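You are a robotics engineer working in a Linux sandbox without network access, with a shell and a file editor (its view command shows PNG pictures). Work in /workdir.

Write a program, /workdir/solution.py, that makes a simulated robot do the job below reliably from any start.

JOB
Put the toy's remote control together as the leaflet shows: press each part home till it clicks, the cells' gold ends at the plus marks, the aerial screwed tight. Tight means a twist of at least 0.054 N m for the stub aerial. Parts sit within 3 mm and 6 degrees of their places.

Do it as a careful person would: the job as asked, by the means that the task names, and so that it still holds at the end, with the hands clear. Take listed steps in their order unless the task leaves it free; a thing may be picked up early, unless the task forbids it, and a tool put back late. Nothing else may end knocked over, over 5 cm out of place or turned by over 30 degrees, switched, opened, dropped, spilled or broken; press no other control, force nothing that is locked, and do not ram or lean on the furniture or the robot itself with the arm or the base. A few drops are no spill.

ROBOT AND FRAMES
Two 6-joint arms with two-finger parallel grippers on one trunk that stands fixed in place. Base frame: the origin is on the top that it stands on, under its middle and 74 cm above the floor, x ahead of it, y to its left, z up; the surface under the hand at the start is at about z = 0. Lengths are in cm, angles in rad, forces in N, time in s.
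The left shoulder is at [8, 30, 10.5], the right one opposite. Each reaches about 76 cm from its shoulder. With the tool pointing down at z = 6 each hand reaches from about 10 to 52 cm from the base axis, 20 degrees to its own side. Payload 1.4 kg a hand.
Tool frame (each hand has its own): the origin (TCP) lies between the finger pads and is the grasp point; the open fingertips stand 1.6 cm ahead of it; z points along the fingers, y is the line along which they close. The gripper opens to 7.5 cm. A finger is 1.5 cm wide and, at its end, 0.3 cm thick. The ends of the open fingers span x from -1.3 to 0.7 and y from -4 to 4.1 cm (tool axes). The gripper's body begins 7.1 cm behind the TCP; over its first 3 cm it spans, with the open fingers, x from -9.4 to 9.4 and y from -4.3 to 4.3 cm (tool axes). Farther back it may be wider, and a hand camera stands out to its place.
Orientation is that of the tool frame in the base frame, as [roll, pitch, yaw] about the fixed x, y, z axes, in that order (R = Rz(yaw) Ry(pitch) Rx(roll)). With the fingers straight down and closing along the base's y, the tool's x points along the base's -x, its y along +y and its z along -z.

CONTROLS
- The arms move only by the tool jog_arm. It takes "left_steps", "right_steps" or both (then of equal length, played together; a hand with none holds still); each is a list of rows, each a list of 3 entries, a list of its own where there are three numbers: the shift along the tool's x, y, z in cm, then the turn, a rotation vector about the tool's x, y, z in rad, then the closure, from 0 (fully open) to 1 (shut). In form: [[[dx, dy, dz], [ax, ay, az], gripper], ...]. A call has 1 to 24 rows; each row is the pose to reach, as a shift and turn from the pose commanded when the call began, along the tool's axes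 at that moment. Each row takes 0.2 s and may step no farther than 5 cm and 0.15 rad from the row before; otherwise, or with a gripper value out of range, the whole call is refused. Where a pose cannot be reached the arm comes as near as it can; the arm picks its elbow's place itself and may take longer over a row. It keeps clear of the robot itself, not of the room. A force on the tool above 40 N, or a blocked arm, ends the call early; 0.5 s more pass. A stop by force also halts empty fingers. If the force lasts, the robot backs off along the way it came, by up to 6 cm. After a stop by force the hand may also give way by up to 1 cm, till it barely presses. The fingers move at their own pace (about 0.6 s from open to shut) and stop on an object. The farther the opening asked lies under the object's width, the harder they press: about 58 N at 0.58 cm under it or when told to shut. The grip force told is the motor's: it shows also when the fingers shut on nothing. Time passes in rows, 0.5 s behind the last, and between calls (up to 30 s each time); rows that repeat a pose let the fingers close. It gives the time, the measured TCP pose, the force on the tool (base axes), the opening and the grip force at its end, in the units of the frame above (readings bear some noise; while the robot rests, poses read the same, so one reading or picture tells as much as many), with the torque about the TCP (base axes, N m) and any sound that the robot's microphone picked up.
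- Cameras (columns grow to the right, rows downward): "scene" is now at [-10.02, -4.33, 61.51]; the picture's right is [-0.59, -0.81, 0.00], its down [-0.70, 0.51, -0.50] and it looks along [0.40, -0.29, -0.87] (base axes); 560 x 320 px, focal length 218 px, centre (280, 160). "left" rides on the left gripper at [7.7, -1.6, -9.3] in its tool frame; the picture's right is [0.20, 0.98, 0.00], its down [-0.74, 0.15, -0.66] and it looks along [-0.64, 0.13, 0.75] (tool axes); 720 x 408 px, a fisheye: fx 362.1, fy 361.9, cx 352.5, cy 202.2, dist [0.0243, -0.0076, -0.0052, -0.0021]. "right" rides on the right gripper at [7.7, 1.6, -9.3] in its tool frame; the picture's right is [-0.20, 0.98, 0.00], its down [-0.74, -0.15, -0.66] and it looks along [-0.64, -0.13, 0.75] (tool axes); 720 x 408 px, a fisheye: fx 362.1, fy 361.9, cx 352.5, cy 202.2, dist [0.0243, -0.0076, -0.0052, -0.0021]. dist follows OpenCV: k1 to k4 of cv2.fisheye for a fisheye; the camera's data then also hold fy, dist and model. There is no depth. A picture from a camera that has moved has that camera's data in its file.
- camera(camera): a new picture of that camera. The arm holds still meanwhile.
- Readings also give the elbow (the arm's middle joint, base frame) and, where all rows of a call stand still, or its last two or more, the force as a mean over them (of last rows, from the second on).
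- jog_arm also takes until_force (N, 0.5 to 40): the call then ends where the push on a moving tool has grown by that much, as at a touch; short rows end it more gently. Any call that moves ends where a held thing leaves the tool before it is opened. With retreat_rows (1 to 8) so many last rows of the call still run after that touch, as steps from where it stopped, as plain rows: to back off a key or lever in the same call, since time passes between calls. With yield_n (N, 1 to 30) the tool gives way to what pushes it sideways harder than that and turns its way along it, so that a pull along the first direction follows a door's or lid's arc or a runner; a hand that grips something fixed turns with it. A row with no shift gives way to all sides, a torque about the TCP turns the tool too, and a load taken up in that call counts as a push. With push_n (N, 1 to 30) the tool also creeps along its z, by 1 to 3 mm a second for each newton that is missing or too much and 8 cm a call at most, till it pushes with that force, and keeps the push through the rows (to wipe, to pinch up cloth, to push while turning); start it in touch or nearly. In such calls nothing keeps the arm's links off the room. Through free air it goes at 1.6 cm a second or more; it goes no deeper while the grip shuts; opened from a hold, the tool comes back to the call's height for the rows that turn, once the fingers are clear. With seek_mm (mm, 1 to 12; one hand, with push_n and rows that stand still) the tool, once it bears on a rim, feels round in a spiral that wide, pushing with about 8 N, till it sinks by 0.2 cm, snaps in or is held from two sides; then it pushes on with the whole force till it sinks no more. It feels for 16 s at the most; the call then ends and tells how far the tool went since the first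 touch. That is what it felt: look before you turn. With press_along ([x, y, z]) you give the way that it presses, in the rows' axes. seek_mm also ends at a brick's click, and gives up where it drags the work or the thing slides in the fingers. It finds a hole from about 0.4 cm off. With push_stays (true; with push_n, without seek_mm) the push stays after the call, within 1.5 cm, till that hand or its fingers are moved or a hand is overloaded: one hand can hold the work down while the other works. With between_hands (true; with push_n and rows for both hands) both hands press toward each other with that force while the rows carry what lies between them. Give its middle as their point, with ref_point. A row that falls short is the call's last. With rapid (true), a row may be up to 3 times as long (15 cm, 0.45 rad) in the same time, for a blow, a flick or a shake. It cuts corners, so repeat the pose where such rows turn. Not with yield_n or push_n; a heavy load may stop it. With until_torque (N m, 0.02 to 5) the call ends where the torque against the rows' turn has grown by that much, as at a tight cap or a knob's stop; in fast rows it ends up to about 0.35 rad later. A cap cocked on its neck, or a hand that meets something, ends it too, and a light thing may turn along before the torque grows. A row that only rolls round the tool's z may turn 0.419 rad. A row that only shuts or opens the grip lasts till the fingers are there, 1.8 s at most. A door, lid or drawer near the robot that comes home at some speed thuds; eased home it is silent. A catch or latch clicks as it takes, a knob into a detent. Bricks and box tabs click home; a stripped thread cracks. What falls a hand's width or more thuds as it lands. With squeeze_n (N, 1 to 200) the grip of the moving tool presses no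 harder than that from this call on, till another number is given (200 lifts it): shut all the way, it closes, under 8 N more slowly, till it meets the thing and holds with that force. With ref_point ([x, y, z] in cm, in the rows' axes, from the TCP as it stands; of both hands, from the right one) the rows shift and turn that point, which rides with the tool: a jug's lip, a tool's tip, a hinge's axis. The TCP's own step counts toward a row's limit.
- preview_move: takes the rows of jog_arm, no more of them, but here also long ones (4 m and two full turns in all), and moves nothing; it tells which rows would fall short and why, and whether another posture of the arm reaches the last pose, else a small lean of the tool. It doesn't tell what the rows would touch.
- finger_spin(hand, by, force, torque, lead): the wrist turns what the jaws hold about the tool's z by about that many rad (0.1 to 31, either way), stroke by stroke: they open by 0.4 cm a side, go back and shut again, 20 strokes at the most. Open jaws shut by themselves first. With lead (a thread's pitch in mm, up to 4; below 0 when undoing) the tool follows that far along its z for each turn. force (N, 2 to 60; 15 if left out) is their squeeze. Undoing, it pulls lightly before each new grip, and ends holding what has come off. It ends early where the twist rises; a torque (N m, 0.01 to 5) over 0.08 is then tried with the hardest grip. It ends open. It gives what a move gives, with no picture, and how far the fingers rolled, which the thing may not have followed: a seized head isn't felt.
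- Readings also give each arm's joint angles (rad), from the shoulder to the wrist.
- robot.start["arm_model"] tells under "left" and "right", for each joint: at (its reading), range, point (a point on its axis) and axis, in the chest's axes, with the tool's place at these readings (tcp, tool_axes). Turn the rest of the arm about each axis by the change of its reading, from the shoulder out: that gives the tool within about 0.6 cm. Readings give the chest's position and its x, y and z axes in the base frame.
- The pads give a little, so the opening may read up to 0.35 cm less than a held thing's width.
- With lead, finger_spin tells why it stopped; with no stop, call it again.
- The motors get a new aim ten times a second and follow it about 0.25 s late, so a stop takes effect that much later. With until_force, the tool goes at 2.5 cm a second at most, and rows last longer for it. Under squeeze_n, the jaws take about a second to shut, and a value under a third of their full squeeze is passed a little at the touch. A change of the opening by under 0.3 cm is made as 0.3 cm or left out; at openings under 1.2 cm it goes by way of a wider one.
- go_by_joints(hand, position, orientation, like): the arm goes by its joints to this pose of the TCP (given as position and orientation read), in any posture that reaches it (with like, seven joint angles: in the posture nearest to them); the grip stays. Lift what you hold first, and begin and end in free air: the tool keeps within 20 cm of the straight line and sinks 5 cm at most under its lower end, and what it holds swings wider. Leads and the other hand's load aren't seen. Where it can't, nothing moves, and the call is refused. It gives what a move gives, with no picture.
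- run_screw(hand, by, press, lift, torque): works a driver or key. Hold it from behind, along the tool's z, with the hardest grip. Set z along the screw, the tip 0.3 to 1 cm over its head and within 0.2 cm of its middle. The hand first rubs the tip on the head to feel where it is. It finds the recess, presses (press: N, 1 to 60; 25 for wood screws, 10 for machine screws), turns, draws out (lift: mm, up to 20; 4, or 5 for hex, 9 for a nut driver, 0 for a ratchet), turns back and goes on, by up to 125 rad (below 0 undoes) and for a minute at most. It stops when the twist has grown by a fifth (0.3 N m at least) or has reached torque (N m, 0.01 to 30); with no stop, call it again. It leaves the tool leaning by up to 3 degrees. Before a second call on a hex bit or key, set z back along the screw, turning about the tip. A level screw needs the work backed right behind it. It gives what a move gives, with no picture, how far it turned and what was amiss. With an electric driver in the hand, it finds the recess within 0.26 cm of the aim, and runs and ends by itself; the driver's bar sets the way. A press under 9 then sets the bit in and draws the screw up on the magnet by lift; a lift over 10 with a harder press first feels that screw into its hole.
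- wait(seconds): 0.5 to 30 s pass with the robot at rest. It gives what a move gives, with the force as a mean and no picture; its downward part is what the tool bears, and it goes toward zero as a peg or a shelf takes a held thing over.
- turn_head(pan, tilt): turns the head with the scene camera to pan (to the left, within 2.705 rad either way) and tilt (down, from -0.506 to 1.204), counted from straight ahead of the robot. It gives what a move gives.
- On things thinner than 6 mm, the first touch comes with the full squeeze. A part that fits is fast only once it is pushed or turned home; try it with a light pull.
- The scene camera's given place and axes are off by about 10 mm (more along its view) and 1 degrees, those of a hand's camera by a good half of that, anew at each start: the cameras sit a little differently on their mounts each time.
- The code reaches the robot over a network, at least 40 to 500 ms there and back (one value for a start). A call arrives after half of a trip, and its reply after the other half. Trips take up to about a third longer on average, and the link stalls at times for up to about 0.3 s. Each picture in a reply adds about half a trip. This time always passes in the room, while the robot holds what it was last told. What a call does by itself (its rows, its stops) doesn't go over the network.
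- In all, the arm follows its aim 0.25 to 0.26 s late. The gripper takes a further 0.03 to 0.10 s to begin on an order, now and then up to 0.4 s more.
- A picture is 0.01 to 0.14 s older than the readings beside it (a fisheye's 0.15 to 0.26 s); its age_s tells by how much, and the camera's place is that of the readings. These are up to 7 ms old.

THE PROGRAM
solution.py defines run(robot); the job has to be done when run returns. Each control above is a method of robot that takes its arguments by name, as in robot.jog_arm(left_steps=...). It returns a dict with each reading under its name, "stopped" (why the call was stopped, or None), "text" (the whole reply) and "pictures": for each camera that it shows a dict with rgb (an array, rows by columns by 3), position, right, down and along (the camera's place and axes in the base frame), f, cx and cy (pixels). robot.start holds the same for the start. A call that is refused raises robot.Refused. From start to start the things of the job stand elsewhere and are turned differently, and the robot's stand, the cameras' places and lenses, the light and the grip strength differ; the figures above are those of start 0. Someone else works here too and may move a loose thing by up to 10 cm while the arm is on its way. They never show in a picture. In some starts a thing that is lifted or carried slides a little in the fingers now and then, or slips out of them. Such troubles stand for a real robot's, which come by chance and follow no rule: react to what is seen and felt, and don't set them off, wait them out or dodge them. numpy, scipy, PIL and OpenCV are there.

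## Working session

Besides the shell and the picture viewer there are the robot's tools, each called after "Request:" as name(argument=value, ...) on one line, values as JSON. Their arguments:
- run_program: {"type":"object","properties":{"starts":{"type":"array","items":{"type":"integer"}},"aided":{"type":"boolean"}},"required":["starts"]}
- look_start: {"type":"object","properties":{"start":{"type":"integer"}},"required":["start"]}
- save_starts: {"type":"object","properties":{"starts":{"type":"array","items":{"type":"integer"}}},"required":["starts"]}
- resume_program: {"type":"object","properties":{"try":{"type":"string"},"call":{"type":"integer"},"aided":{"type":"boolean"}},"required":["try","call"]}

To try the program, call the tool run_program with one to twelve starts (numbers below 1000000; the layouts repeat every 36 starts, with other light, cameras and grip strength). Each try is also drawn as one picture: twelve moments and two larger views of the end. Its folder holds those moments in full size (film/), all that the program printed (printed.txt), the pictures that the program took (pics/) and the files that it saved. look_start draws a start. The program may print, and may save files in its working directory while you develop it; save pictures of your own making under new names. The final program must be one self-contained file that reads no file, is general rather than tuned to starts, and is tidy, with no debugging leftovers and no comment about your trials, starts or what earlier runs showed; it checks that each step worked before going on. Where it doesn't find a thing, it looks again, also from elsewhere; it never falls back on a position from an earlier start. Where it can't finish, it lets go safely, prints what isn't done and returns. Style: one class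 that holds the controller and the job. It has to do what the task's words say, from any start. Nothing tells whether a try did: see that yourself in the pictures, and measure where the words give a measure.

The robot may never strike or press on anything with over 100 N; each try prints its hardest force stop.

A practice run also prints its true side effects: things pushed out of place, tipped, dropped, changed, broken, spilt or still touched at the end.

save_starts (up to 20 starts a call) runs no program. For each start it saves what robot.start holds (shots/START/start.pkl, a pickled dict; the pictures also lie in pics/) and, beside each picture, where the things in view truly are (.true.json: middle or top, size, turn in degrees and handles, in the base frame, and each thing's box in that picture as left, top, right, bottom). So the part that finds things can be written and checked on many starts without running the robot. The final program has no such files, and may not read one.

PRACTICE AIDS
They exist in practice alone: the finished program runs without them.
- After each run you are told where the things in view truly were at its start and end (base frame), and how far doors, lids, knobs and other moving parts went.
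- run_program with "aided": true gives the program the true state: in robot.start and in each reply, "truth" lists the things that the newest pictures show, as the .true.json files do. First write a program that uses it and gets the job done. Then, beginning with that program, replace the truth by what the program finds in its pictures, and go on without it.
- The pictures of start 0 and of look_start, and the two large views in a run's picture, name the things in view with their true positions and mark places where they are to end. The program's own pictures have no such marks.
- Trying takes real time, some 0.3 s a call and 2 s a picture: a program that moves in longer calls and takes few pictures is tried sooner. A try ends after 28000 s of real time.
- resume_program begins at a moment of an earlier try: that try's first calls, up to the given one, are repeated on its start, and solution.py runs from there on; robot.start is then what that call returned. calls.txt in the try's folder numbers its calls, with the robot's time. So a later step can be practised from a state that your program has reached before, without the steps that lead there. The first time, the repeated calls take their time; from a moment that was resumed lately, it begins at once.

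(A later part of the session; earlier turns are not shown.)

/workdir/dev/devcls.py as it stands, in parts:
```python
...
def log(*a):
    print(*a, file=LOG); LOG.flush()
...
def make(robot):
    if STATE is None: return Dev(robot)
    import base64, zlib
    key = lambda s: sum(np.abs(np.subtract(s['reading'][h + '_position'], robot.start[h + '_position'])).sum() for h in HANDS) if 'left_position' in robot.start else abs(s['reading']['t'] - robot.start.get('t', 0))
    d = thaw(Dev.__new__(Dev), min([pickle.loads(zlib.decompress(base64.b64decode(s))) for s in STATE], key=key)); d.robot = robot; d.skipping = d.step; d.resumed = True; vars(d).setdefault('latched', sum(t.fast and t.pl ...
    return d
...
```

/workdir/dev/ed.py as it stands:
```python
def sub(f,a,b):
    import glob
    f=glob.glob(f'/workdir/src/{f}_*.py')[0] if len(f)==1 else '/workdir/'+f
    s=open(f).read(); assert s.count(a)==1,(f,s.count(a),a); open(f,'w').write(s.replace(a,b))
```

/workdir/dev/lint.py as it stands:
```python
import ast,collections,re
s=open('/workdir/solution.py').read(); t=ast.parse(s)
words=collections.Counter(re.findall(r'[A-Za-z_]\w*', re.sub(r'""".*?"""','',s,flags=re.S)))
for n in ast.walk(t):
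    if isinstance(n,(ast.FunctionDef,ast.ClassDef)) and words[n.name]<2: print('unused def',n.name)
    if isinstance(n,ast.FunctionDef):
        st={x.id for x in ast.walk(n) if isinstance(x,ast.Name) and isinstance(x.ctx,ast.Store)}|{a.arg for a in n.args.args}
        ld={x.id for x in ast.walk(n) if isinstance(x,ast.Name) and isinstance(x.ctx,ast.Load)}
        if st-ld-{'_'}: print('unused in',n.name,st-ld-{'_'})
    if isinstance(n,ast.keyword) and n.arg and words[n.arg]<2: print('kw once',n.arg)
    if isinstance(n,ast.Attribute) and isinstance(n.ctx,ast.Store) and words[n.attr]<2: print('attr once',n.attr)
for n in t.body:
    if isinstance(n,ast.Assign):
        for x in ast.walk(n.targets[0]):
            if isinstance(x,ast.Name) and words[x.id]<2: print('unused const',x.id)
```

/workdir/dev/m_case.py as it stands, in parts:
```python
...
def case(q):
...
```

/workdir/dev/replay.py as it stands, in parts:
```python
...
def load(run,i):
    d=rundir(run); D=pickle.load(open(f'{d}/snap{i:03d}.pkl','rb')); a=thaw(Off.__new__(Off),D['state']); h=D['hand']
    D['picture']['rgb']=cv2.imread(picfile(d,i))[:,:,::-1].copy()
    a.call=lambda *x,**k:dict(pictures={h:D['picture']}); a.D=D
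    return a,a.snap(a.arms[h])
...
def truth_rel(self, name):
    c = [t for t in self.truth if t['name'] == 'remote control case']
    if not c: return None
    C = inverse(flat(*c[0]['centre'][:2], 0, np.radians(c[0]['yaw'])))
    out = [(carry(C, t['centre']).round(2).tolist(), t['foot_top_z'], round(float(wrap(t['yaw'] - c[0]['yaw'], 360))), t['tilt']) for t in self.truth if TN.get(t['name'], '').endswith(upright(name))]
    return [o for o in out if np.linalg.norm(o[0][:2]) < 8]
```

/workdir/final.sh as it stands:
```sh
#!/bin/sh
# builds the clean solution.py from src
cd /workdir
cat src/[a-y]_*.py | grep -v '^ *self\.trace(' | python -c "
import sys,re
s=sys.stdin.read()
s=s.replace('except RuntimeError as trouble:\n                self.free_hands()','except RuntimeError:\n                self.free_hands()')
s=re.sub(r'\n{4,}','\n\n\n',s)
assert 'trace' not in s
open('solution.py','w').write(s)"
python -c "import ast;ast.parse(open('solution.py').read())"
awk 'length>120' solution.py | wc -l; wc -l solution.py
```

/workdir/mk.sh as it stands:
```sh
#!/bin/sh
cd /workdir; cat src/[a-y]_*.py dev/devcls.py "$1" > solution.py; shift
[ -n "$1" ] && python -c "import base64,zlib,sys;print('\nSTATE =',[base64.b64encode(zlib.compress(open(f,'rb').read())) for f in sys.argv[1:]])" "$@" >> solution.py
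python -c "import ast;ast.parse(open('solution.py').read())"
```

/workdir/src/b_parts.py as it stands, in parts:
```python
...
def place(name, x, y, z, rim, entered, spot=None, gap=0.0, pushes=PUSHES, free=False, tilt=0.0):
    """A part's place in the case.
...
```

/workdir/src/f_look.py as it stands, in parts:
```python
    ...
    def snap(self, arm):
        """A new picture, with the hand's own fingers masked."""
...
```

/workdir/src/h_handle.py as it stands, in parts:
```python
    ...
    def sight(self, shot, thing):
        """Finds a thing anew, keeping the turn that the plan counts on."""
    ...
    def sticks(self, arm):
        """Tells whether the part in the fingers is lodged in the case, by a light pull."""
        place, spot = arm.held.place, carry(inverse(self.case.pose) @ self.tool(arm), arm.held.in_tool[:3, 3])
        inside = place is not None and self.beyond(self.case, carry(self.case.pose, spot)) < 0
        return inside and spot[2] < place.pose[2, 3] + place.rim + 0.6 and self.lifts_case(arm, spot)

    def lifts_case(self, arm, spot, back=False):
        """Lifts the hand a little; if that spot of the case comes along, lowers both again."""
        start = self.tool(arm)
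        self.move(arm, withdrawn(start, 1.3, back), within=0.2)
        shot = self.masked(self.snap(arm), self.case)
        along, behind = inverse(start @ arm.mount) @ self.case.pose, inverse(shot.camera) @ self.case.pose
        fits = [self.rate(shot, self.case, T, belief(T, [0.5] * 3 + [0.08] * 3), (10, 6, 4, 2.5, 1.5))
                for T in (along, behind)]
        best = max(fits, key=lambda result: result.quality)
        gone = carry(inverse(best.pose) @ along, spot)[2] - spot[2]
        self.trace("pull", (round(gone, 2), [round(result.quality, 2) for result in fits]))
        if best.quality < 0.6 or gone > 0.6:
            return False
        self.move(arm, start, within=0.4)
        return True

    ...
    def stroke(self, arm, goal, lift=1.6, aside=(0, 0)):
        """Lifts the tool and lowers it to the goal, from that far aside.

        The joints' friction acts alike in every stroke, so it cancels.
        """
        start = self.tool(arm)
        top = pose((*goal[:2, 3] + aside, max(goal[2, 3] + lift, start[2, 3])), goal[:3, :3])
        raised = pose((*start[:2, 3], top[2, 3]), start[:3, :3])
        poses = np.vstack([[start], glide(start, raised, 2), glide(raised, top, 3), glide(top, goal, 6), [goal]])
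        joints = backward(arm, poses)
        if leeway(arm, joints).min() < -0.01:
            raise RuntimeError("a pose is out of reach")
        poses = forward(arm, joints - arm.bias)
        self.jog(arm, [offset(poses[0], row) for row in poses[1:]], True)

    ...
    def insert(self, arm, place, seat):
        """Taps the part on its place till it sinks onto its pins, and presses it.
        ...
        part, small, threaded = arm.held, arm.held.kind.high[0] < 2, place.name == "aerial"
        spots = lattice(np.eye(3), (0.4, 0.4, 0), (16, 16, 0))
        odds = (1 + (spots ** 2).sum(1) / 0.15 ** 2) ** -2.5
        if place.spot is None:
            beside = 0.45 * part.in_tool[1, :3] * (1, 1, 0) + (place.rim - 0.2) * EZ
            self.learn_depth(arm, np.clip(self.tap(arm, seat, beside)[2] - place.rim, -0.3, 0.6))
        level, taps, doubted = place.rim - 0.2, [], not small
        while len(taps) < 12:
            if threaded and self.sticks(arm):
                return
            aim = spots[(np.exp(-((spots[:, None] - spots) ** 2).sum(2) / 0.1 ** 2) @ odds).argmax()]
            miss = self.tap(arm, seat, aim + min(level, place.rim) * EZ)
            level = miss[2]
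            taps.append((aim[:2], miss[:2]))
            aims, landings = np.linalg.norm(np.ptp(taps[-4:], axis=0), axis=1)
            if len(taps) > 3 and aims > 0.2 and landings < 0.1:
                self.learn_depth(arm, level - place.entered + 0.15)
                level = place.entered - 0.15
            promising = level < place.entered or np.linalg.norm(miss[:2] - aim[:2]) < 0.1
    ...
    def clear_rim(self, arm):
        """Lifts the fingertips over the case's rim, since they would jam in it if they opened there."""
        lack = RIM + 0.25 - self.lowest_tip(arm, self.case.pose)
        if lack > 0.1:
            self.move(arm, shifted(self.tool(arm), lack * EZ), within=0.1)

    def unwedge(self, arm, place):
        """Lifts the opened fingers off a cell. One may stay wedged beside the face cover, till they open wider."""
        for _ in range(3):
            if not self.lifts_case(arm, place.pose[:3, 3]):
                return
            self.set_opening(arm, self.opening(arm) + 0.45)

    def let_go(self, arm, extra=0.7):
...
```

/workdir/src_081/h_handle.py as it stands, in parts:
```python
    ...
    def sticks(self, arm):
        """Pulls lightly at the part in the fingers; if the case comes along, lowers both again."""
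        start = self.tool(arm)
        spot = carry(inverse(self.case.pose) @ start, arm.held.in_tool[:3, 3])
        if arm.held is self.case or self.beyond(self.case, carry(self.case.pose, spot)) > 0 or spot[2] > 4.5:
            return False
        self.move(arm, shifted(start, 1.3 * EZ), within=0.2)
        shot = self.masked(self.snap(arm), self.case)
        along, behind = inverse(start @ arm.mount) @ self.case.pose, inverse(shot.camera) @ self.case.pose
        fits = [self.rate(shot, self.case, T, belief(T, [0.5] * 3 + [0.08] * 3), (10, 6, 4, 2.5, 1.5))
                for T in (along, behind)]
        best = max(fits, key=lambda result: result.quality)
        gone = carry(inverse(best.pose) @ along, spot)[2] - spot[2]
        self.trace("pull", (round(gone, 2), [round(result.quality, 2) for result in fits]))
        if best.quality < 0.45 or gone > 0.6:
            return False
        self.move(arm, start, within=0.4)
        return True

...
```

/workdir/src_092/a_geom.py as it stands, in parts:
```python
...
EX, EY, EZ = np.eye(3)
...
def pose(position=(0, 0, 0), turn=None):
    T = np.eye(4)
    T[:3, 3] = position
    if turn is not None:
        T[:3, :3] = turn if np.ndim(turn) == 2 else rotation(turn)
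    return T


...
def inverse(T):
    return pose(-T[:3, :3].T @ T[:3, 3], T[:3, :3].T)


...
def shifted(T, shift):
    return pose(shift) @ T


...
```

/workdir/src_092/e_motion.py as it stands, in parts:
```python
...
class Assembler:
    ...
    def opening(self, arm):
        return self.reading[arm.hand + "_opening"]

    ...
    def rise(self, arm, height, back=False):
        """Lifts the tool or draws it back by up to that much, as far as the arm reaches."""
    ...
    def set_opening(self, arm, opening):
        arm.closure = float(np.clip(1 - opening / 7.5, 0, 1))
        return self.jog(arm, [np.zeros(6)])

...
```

View /workdir/pics/m.png

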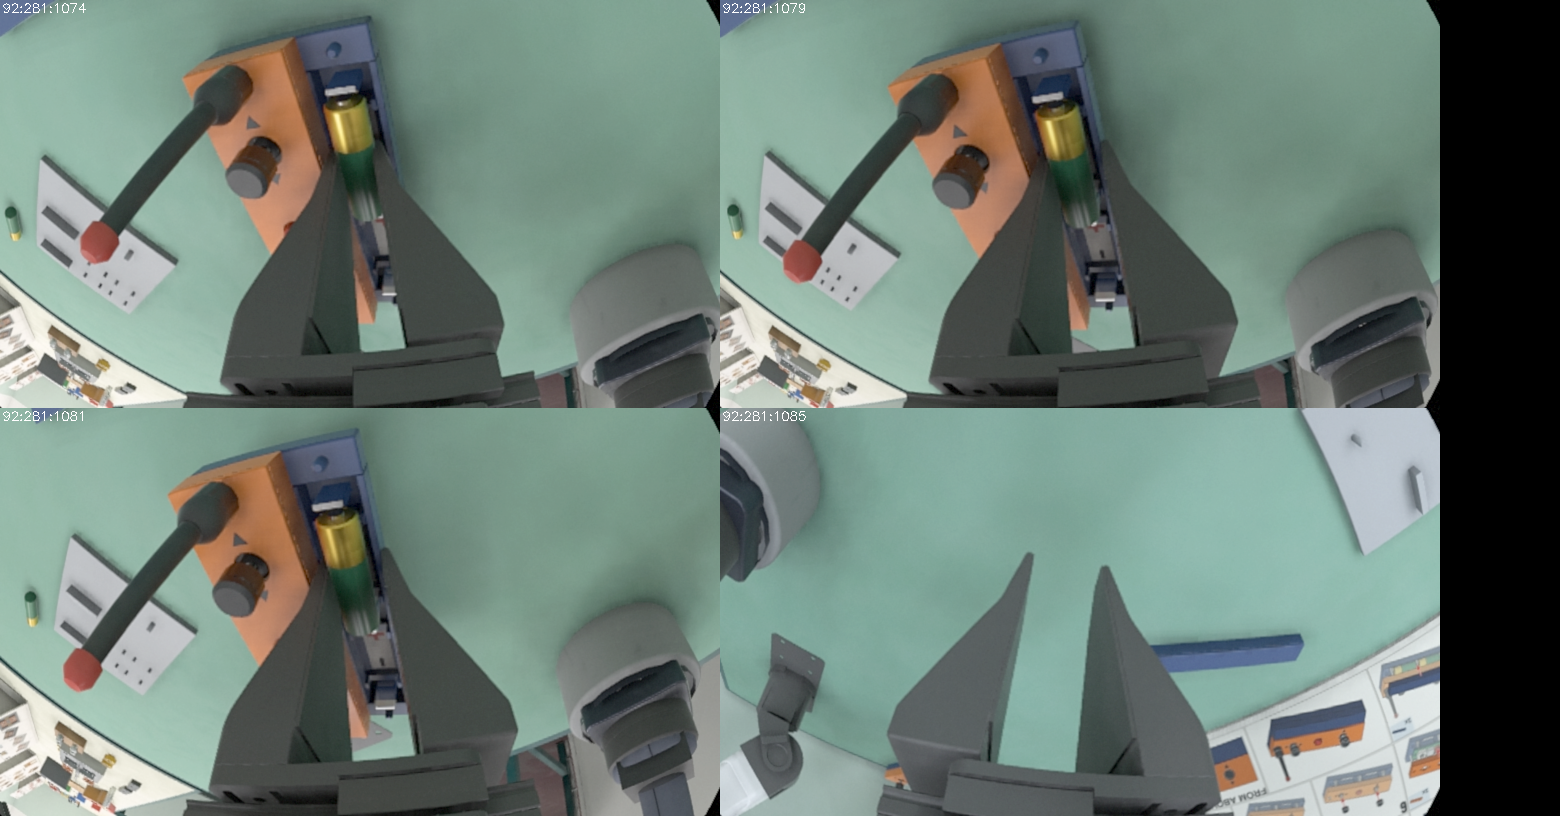

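```bash
cd /workdir && grep -l -E "pull c[0-9]+ \(\(0.26\), \[\(0.34" runs/0[89]*/log.txt; grep -B4 -A3 -E "pull c[0-9]+ \(\(0.26\), \[\(0.34" runs/0[89]*/log.txt | cut -c1-200; python - <<'E'
exec(open('dev/ed.py').read())
sub('h', "if best.quality < 0.6 or gone > 0.6:", "if best.quality < 0.45 or gone > 0.6:")
sub('h', """            if not self.lifts_case(arm, place.pose[:3, 3]):
                return
            self.set_opening(arm, self.opening(arm) + 0.45)
""", """            wedged = self.lifts_case(arm, place.pose[:3, 3])
            self.set_opening(arm, self.opening(arm) + 0.45)
            if not wedged:
                return
""")
sub('h', """            if threaded and self.sticks(arm):
                return
""", """            if threaded:
                if self.sticks(arm):
                    return
                self.stroke(arm, self.case.pose @ shifted(seat, (place.rim + 0.35) * EZ) @ inverse(part.in_tool))
""")
sub('h', "The joints' friction acts alike in every stroke, so it cancels.", "The joints' friction acts alike in every stroke, so it cancels in one that follows another.")
E
python - <<'E'
import pickle,sys
sys.path.insert(0,'/workdir')
E
cat dev/replay.py | head -30; ls /tmp/s276.pkl /tmp/s278.pkl; cat src/d_arm.py | sed -n 1,208p
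```

```text
runs/084_start241/log.txt
runs/084_start241/log.txt-   press c369 -2.36 1.08 1.33 0.57 -0.12 -179.95 F -0.2 0.4 12.1 o 2.5
runs/084_start241/log.txt-   !! c370 None ["left hand out of reach, approached as far as the arm can: row 2 (row 2: the arm would meet the robot's body; short by 0.3 cm and 0.017 rad)"]
runs/084_start241/log.txt-   TROUBLE c370 a pose is out of reach
runs/084_start241/log.txt-      at jog:1046 < jog:2629 < bear:1675 < press:1684 < press:2626 < insert:1885 < bring:2339 < fit_part:2417
runs/084_start241/log.txt:   pull c375 ((0.26), [(0.34), (0.18)])
runs/084_start241/log.txt-   sticks False [([-1.9, 1.1, 2.1], [1.6, 2.6], -180, 5)]
runs/084_start241/log.txt-   touch c380 -13.78 3.57 0.13 0.19 0.39 -119.9 F -1.2 0.3 4.5 o 2.5
runs/084_start241/log.txt- loc 386 l case q0.88 s0.74 n1771 [26.44, 11.57, 0.1, 0.1, 0.47, -30.08] e0.1 0.5s
exec(open('/workdir/dev/lib.py').read())
for _f in [''.join(open(f).read() for f in sorted(glob.glob('/workdir/src/[e-y]_*.py')))]: exec(compile(_f,'cls','exec'))
exec(open('/workdir/dev/devcls.py').read().replace("open('log.txt', 'w')","sys.stdout").split('class Dev')[0])
class Off(Assembler):
    def trace(s,*a): pass
    def get(s,n,k=0): return [t for t in s.things if t.name==n][k]
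def rundir(run):
    r,s=str(run).split(':'); return f'/workdir/runs/{int(r):03d}_start{s}'
def snaps(d): return sorted(int(os.path.basename(f)[4:-4]) for f in glob.glob(d+'/snap*.pkl'))
def picfile(d,i):
    P=sorted((int(os.path.basename(f).split('_')[0]),f) for f in glob.glob(d+'/pics/*.png') if 'scene' not in f); S=snaps(d)
    C=[int(l.split()[0]) for l in open(d+'/calls.txt') if l.split()[-1]=='camera']
    if set(S)<=set(C): return sorted((int(os.path.basename(f).split('_')[0]),f) for f in glob.glob(d+'/pics/*.png'))[C.index(i)-len(C)][1]
    return P[S.index(i)-len(S)][1]
def load(run,i):
    d=rundir(run); D=pickle.load(open(f'{d}/snap{i:03d}.pkl','rb')); a=thaw(Off.__new__(Off),D['state']); h=D['hand']
    D['picture']['rgb']=cv2.imread(picfile(d,i))[:,:,::-1].copy()
    a.call=lambda *x,**k:dict(pictures={h:D['picture']}); a.D=D
    return a,a.snap(a.arms[h])
def state(run,k): return thaw(Off.__new__(Off),pickle.load(open(f'{rundir(run)}/state{k}.pkl','rb')))
def layout(s):
    f='/workdir/dev/layouts.json'
    if os.path.exists(f): return json.load(open(f))[s%36]
    seen={}
    for c in ['scene','right','left']:
        for t in json.load(open(f'/workdir/shots/{s%36}/pics/000_{c}.true.json'))['things']: seen[(t['name'],tuple(t['centre']))]=t
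    return list(seen.values())
def world(s):
    st=pickle.load(open(f'/workdir/shots/{s}/start.pkl','rb')); a=Off(Rec(start=st)); a.call=lambda *x,**k:dict(pictures=st['pictures'])
    for arm in a.arms.values(): arm.caution=0
/tmp/s276.pkl
/tmp/s278.pkl


# ---------------------------------------------------------------- the arms

HANDS = ("left", "right")
JOINTS = [0, 1, 3, 4, 5, 6]
AXES = np.array([EZ, EY, EY, EY, -EX, -EZ])
STIFFNESS = np.array([8000, 8000, 8000, 1000, 1000, 1000])  # N cm per rad
OFFSETS = np.array([0.011, 0.009, 0.011, 0.052, 0.033, 0.04])  # how far the joints' readings tend to be off


def turns_about(axis, angles):
    cross = np.cross(np.eye(3), axis)
    angles = np.asarray(angles, float)[..., None, None]
    return np.eye(3) + np.sin(angles) * cross + (1 - np.cos(angles)) * cross @ cross


def link_motions(points, axes, changes):
    """How each link moves when the joints turn by the changes; any leading axes are kept."""
    motions, total = [], np.eye(4)
    for point, axis, angles in zip(points, axes, np.moveaxis(changes, -1, 0)):
        step = np.zeros(np.shape(angles) + (4, 4))
        step[..., :3, :3] = turns_about(axis, angles)
        step[..., :3, 3] = point - step[..., :3, :3] @ point
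        step[..., 3, 3] = 1
        total = total @ step
        motions.append(total)
    return np.stack(motions, -3)


def arm_of(model, chest):
    """An arm's geometry, taken at the posture in which it points ahead with the tool straight down."""
    at = np.array(model["at"])[JOINTS]
    ranges = np.array(model["range"])[JOINTS]
    home = np.array([0, at[1], at[2], PI - at[1] - at[2], PI / 2, 0])
    points = np.array(model["point"])[JOINTS] + chest
    motions = link_motions(points, unit(np.array(model["axis"])[JOINTS]), home - at)
    points = np.array([carry(motion, point) for motion, point in zip(motions, points)])
    tool = pose(carry(motions[5], np.array(model["tcp"]) + chest), DOWN)
    points[:, 1] = tool[1, 3] = points[0, 1]
    points[4] = points[5] = points[5, 0], points[0, 1], points[4, 2]
    shoulder, elbow, wrist, centre = points[1:5]
    corner = elbow + 6 * rotation(-1.33 * EY) @ unit(wrist - elbow)
    balls = [(0, shoulder - 1.5 * EZ, 4.5)]
    balls += [(1, shoulder + share * (elbow - shoulder), radius) for share, radius in
              ((0.07, 4.1), (0.2, 3.4), (0.35, 3.4), (0.5, 3.4), (0.65, 3.6), (0.8, 4.0), (1, 5.0))]
    balls += [(2, corner + share * (wrist - corner), 4.2) for share in (0, 0.2, 0.4, 0.6, 0.8)]
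    balls += [(3, wrist, 4.2), (3, centre + 5 * EX, 4.0), (4, centre, 4.0)]
    links, centres, radii = map(np.array, zip(*balls))
    arm = Rec(home=home, points=points, tool=tool, low=ranges[:, 0], high=ranges[:, 1],
              links=links, centres=centres, radii=radii, bias=np.zeros(6), shift=np.zeros(3))
    errors = np.diag(np.r_[OFFSETS, 0.15, 0.15, 0.2])
    errors[6:, :6] = -jacobian(arm, home, tool[:3, 3])[:3] * OFFSETS
    arm.prior = arm.spread = errors @ errors.T
    return arm


def correct(arm, step):
    """Adds to an arm's errors: the offsets of its joints and a shift of the whole, which about cancel at home."""
    arm.bias, arm.shift = arm.bias + step[:6], arm.shift + step[6:]
    arm.points, arm.centres, arm.tool = arm.points + step[6:], arm.centres + step[6:], shifted(arm.tool, step[6:])


def forward(arm, joints):
    return link_motions(arm.points, AXES, joints - arm.home)[..., 5, :, :] @ arm.tool


def backward(arm, tools):
    """The joint angles that give the tool poses, elbow up; NaN where they are too far."""
    base, centre = arm.points[[0, 4]]
    spot = tools[..., :3, :3] @ carry(inverse(arm.tool), centre) + tools[..., :3, 3] - base
    yaw = np.arctan2(spot[..., 1], spot[..., 0])
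    M = turns_about(EZ, -yaw) @ tools[..., :3, :3] @ DOWN
    pitch = np.arctan2(M[..., 0, 2], M[..., 2, 2])
    lean, roll = np.arcsin(np.clip(M[..., 1, 2], -1, 1)), -np.arctan2(M[..., 1, 0], M[..., 1, 1])
    start, upper, fore, last = [link[2] + 1j * link[0] for link in np.diff(arm.points[:5], axis=0)]
    goal = spot[..., 2] + 1j * np.hypot(spot[..., 0], spot[..., 1]) - start - last * np.exp(1j * pitch)
    cosine = (abs(goal) ** 2 - abs(upper) ** 2 - abs(fore) ** 2) / (2 * abs(upper * fore))
    bend = np.where(abs(cosine) <= 1, np.arccos(np.clip(cosine, -1, 1)), np.nan) - np.angle(fore / upper)
    with np.errstate(invalid="ignore"):
        swing = np.angle(goal / (upper + fore * np.exp(1j * bend)))
    return arm.home + np.stack([yaw, swing, bend, wrap(pitch - swing - bend), lean, roll], -1)


def leeway(arm, joints):
    """How far true joint angles stay inside the joints' ranges."""
    read = joints - arm.bias
    return np.nan_to_num(np.minimum(read - arm.low, arm.high - read).min(-1), nan=-1.0)


def jacobian(arm, joints, point):
    """Shift of a point that rides with the tool and turn of the tool, in the base's axes, for each joint."""
    motions = link_motions(arm.points, AXES, joints - arm.home)
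    axes = np.einsum("kij,kj->ki", motions[:, :3, :3], AXES)
    pivots = np.einsum("kij,kj->ki", motions[:, :3, :3], arm.points) + motions[:, :3, 3]
    return np.c_[np.cross(axes, point - pivots), axes].T


def sensitivity(arm, joints, point):
    """The same for each of the arm's errors."""
    return np.c_[jacobian(arm, joints, point), np.eye(6, 3)]


def tool_of(reading, hand):
    return pose(reading[hand + "_position"], Rotation.from_euler("xyz", reading[hand + "_orientation"]).as_matrix())


def hand_balls(hand, opening):
    """Balls (centre and radius, in the tool's frame) around the gripper and its camera, and along the fingers."""
    side = 1 if hand == "right" else -1
    body = [(-4.4, 0, -13, 3.8), (7.9, 1.6 * side, -9.6, 2.0), (4.6, side, -11, 1.5), (1.5, 0.5 * side, -11.5, 1.8)]
    body += [(x, y, -9, 2.6) for x in (-7, -4.2, -1.4) for y in (-2.4, 2.4)]
    fingers = []
    for y in (1, -1):
        body += [(x, y * (opening / 2 + 1.3), -5.8, 1.6) for x in (-5.6, -3.2, -0.6)]
        for z, radius in ((1.45, 0.15), (1.0, 0.2), (0.4, 0.25), (-0.3, 0.3), (-1.2, 0.4), (-2.3, 0.6), (-3.7, 0.9)):
            far = -0.4 - 0.9 * (TIP - z)
            fingers += [(x, y * (opening / 2 + radius), z, radius) for x in np.linspace(far + radius, 0.72 - radius, 4)]
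    return np.array(body), np.array(fingers)


def arm_balls(arm, joints):
    motions = link_motions(arm.points, AXES, joints - arm.home)
    links = motions[..., arm.links, :, :]
    return (links[..., :3, :3] @ arm.centres[..., None])[..., 0] + links[..., :3, 3], motions[..., 5, :, :] @ arm.tool


def carry_all(poses, points):
    return points @ np.swapaxes(poses[..., :3, :3], -1, -2) + poses[..., None, :3, 3]


def box_gaps(boxes, points):
    """The distance of each point from the nearest of the boxes (pose, low corner, high corner)."""
    gaps = np.full(points.shape[:-1], np.inf)
    for T, low, high in boxes:
        beyond = abs(carry(inverse(T), points) - np.add(high, low) / 2) - np.subtract(high, low) / 2
        gaps = np.minimum(gaps, np.linalg.norm(np.maximum(beyond, 0), axis=-1) + np.minimum(beyond.max(-1), 0))
    return gaps


def column(T, low, high):
    """A box drawn out upward and downward, for gaps as seen from above."""
    return flat(*T[:2, 3], 0, yaw_of(T)), (*low[:2], -99), (*high[:2], 99)


def ball_gaps(centres, radii, others, other_radii):
    squares = (centres ** 2).sum(-1)[..., None] + (others ** 2).sum(-1)[..., None, :]
    squares = squares - 2 * centres @ np.swapaxes(others, -1, -2)
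    return (np.sqrt(np.maximum(squares, 0)) - radii[:, None] - other_radii).min((-1, -2))


def glide(start, goal, count):
    """Poses on the straight way between two poses, the first one left out."""
    turn = rotvec(goal[:3, :3] @ start[:3, :3].T)
    return np.array([pose(start[:3, 3] + share * (goal[:3, 3] - start[:3, 3]), rotation(share * turn) @ start[:3, :3])
                     for share in np.arange(1, count + 1) / count])


def within_reach(arm, tool):
    """The tool leant outward about its fingertips, as little as the wrist needs."""
    tips = pose(carry(tool, TIP * EZ))
    axis = unit(np.cross(tips[:3, 3] - arm.points[0], EZ))
    tools = np.array([tips @ pose(turn=lean * axis) @ inverse(tips) @ tool for lean in np.arange(0, 0.45, 0.05)])
    return tools[np.argmax(leeway(arm, backward(arm, tools)) > 0.02)]


def paced(poses, stride):
    """Rows along a dense path that keep within a row's limits and begin and end gently."""
    steps = np.array([offset(a, b) for a, b in zip(poses, poses[1:])])
    effort = np.maximum(np.linalg.norm(steps[:, :3], axis=1) / stride, np.linalg.norm(steps[:, 3:], axis=1) / 0.13)
    total = np.r_[0, np.cumsum(effort + 1e-9)]
    count = int(np.ceil(total[-1] + min(total[-1], 1.5)))
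    pace = np.minimum(1, (np.minimum(np.arange(count), np.arange(count)[::-1]) + 1) / 2.5)
    rows = []
    for along in np.cumsum(pace) / pace.sum() * total[-1]:
        k = min(np.searchsorted(total, along) - 1, len(steps) - 1)
        rows.append(nudge(poses[k], steps[k] * (along - total[k]) / (total[k + 1] - total[k])))
    return rows


def solve_errors(arms, sightings):
    """Fits both arms' errors and their spread to the sightings of parts that lie flat."""
    groups = sorted({s.group for s in sightings})
    size, blocks = 18 + 3 * len(groups), {hand: slice(9 * k, 9 * k + 9) for k, hand in enumerate(HANDS)}
    lying = {}
    for _ in range(3):
        H, pull = 1e-3 * np.eye(size), np.zeros(size)
        for hand, block in blocks.items():
            H[block, block] = np.linalg.inv(arms[hand].prior)
            pull[block] = H[block, block] @ np.r_[arms[hand].bias, arms[hand].shift]
        for s in reversed(sightings):
            joints = s.joints + arms[s.hand].bias
            seen = forward(arms[s.hand], joints) @ s.in_tool
            rest = lying.setdefault(s.group, flat(*seen[:2, 3], s.height, yaw_of(seen)))
            miss = offset(rest, seen)
            J = np.zeros((6, size))
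            J[:, blocks[s.hand]] = np.kron(np.eye(2), rest[:3, :3].T) @ sensitivity(arms[s.hand], joints, seen[:3, 3])
            J[[0, 1, 5], 18 + 3 * groups.index(s.group) + np.arange(3)] = -1
            weight = s.information / (1 + miss @ s.information @ miss / 30)
            H += J.T @ weight @ J
            pull += J.T @ weight @ miss
        spread = np.linalg.inv(H)
        step = -spread @ pull
        for hand, block in blocks.items():
            correct(arms[hand], step[block])
            arms[hand].spread = spread[block, block]
        for group, (x, y, yaw) in zip(groups, step[18:].reshape(-1, 3)):
            lying[group] = lying[group] @ flat(x, y, 0, yaw)
```

```bash
cd /workdir && export OMP_NUM_THREADS=1 && python - <<'E'
exec(open('dev/replay.py').read())
D=pickle.load(open('runs/092_start281/snap1074.pkl','rb'))
pickle.dump(D['state'],open('/tmp/s281.pkl','wb'))
s=pickle.load(open('/tmp/s276.pkl','rb')); print(s['step'], s['calls'], s['reading']['t'], D['state']['step'], D['state']['calls'])
E
cat > dev/x.py <<'E'

_run = run
def run(robot):
    d = make(robot)
    if d.step != 14: return _run(robot, d.step)
    try:
        arm = d.busy; part = arm.held; place = part.place
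        d.snap(arm); d.clear_rim(arm); d.let_go(arm, .45)
        part.seated = shifted(inverse(d.case.pose) @ part.pose, 0 * EZ)
        d.unwedge(arm, place); d.rise(arm, 3.2); d.sight(d.snap(arm), d.case)
        log(d.truth_rel('cell'), [(t['foot_top_z'], t['tilt']) for t in d.truth if t['name'] == 'remote control case'])
    except Exception: log(traceback.format_exc()); print('CRASH')
E
./mk.sh dev/x.py /tmp/s276.pkl /tmp/s281.pkl
```

```text
8 591 1303.3 14 1074
```

Request:
resume_program(try="092_start281", call=1074, aided=true)

```text
start 281: the program ran to its end; ended at 1509 s after 13 calls; force stops 0; side effects: none; picture: runs/094_start281/film.png
truly, at the start (base frame, cm): remote control case middle [19.2, 9.8, 1.7], turned 63.0 degrees; horn button middle [20.7, -5.9, 0.9], turned -117.0 degrees; battery cell middle [38.4, 37.0, 0.7], turned 93.0 degrees; circuit board middle [31.8, 30.7, 2.0], turned -92.0 degrees; lever switch middle [41.4, -6.2, 1.0], turned -21.0 degrees; lever switch middle [32.1, -5.0, 1.0], turned 92.0 degrees; radio module middle [36.1, -14.4, 0.5], turned -131.0 degrees; face cover middle [30.1, -26.8, 0.7], turned -175.0 degrees; lever knob middle [31.1, 16.9, 0.6], turned 87.0 degrees; lever knob middle [37.7, -33.9, 0.6], turned -93.0 degrees; stub aerial middle [25.3, 24.2, 4.2], turned -92.0 degrees; battery cover middle [35.1, 7.8, 0.6], turned 48.0 degrees; parts rest middle [28.6, 29.9, 0.8], turned -92.0 degrees; remote control leaflet middle [59.0, 7.4, 13.3], turned -93.0 degrees
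truly, at the end (base frame, cm): remote control case middle [18.8, 8.7, 1.7], turned -35.0 degrees; horn button middle [19.5, 9.6, 2.2], turned -122.0 degrees; battery cell middle [20.0, 5.5, 1.9], turned -37.0 degrees; battery cell middle [38.4, 37.0, 0.7], turned 93.0 degrees; circuit board middle [19.4, 9.6, 1.7], turned -35.0 degrees; lever switch middle [16.1, 12.0, 2.7], turned -124.0 degrees; lever switch middle [22.8, 7.3, 2.7], turned -35.0 degrees; face cover middle [19.5, 9.7, 1.9], turned -35.0 degrees; lever knob middle [22.8, 7.3, 3.9], turned 1.0 degrees; lever knob middle [16.1, 12.0, 3.9], turned -62.0 degrees; stub aerial middle [25.1, 5.8, 6.3], turned -82.0 degrees; battery cover middle [35.1, 7.8, 0.6], turned 48.0 degrees; parts rest middle [28.6, 29.9, 0.8], turned -92.0 degrees; remote control leaflet middle [59.0, 7.4, 13.3], turned -93.0 degrees
```

Request:
resume_program(try="092_start276", call=591, aided=true)

```text
start 276: the program ran to its end; ended at 1422 s after 75 calls; force stops 0; side effects: none; picture: runs/095_start276/film.png
truly, at the start (base frame, cm): remote control case middle [23.4, -31.8, 1.7], turned -154.0 degrees; horn button middle [28.3, -68.8, 0.9], turned 158.0 degrees; battery cell middle [30.8, -8.2, 0.7], turned 165.0 degrees; battery cell middle [13.3, -10.9, 1.3], turned 86.0 degrees; circuit board middle [20.8, -9.3, 2.0], turned -89.0 degrees; lever switch middle [20.1, -22.5, 1.0], turned 66.0 degrees; lever switch middle [40.1, -52.1, 1.0], turned 59.0 degrees; face cover middle [16.2, -45.4, 0.7], turned -147.0 degrees; lever knob middle [37.8, -28.1, 0.6], turned 172.0 degrees; lever knob middle [27.0, -17.7, 0.6], turned 38.0 degrees; stub aerial middle [14.7, -16.2, 4.2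], turned -89.0 degrees; battery cover middle [37.8, -17.6, 0.6], turned -101.0 degrees; remote control leaflet middle [60.1, -28.0, 13.3], turned -86.0 degrees; core pin holder middle [31.0, 51.5, 1.0], turned -90.0 degrees; parts rest middle [17.6, -10.4, 0.8], turned -89.0 degrees; mould leaflet middle [52.4, 72.0, 13.3], turned -90.0 degrees
truly, at the end (base frame, cm): remote control case middle [26.3, 6.0, 1.7], turned -30.0 degrees; horn button middle [26.8, 7.0, 2.2], turned 29.0 degrees; battery cell middle [30.8, -8.2, 0.7], turned 165.0 degrees; battery cell middle [13.3, -10.9, 1.3], turned 86.0 degrees; circuit board middle [26.9, 7.0, 1.7], turned -30.0 degrees; lever switch middle [30.4, 5.0, 2.7], turned -30.0 degrees; lever switch middle [23.3, 9.1, 2.7], turned 60.0 degrees; radio module middle [18.8, -66.2, 0.5], turned 73.0 degrees; face cover middle [16.2, -45.4, 0.7], turned -147.0 degrees; lever knob middle [37.8, -28.1, 0.6], turned 172.0 degrees; lever knob middle [27.0, -17.7, 0.6], turned 38.0 degrees; stub aerial middle [14.7, -16.2, 4.2], turned -89.0 degrees; battery cover middle [37.8, -17.6, 0.6], turned -101.0 degrees; parts rest middle [17.6, -10.4, 0.8], turned -89.0 degrees; core pin holder middle [31.0, 51.5, 1.0], turned -90.0 degrees; mould bolster middle [27.8, 72.0, 2.7], turned -90.0 degrees
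```

```bash
cd /workdir && cut -c1-170 runs/094_start281/log.txt; grep -v -E "^ *(loc|held|press|touch|TAP|tips)" runs/095_start276/log.txt | cut -c1-170; ./final.sh; python dev/lint.py
```

```text
   pull c1084 ((1.27), [(0.2), (0.63)])
 loc 1087 r case q0.75 s0.60 n856 [18.93, 9.2, 0.46, 0.61, 0.49, -35.37] e0.5 0.3s
[([2.82, -1.93, 1.9], [1.0, 2.7], -2, 11)] [([0.0, 3.4], 0)]
STEP 8 button CHECKPOINT 591
   TROUBLE c593 no hand can take the button
      at relay:1630 < choose:1640 < fetch:1653 < bring:2384 < fit_part:2469
   plan c598 ('button', 'right', (2.5446840668780797), (0.0), ([18.,  2.]))
   floor c608 0.16599019647907354
   grip c613 1.04 59.8 [0.1, -0.4, -0.2]
   hold c613 [-0.08, 0.02, -0.19] [0.0, -0.0, 0.1]
   plan c625 ('button', 'right', (0.036305752123554594), (0.0), None)
   floor c635 -0.02552158759930223
   grip c640 1.04 60.0 [0.0, 0.4, -0.5]
   hold c640 [0.02, -0.05, -0.09] [-0.0, -0.0, -0.3]
   miss c644 [-0.08, -0.05, -0.06] [-2.3, -2.0, -0.3]
   miss c647 [0.03, 0.05, -0.06] [0.3, -0.8, -0.0]
   miss c649 [-0.04, -0.02, -0.18] [0.1, 0.0, 0.1]
   miss c652 [0.17, 0.54, 0.36] [1.3, 1.5, 0.0]
      truth [([0.1, 0.63, 2.8], [1.9, 3.8], 55, 2)]
   miss c655 [0.16, -0.3, 0.5] [-1.9, -1.4, -0.2]
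      truth [([-0.17, 1.29, 2.9], [1.9, 3.8], 55, 4)]
   miss c658 [-0.0, -0.0, -0.12] [-0.3, -0.9, -0.1]
      truth [([0.11, 1.22, 2.3], [1.3, 3.2], 55, 2)]
   seat c665 ('button', (0.85), (0.83), ([-0.01,  0.06,  0.19, -0.01, -0.02, -0.  ]))
   sits True [([-0.07, 1.12, 2.2], [1.4, 3.1], 59, 0)]
DONE button calls 74 cpu 15 t 1420 [([-0.07, 1.12, 2.2], [1.4, 3.1], 59, 0)]
END 666
0
2554 solution.py
unused def run
unused def __init__
unused in steps {'self'}
unused in beyond {'self'}
unused in has_moved {'self'}
unused in viewpoints {'self'}
unused in off_by {'self'}
unused in tumble {'self'}
kw once borderMode
kw once return_indices
kw once sigmaY
kw once borderType
kw once invalid
kw once squeeze_n
kw once push_n
kw once press_along
kw once indices
kw once return_predecessors
kw once seconds
```

```bash
cd /workdir && cp solution.py clean_096.py && rm -rf src_096 && cp -r src src_096 && grep -c "" solution.py && grep -n -i -E "trace|truth|pickle|open\(|start[0-9]|debug" solution.py | head
```

```text
2554
```

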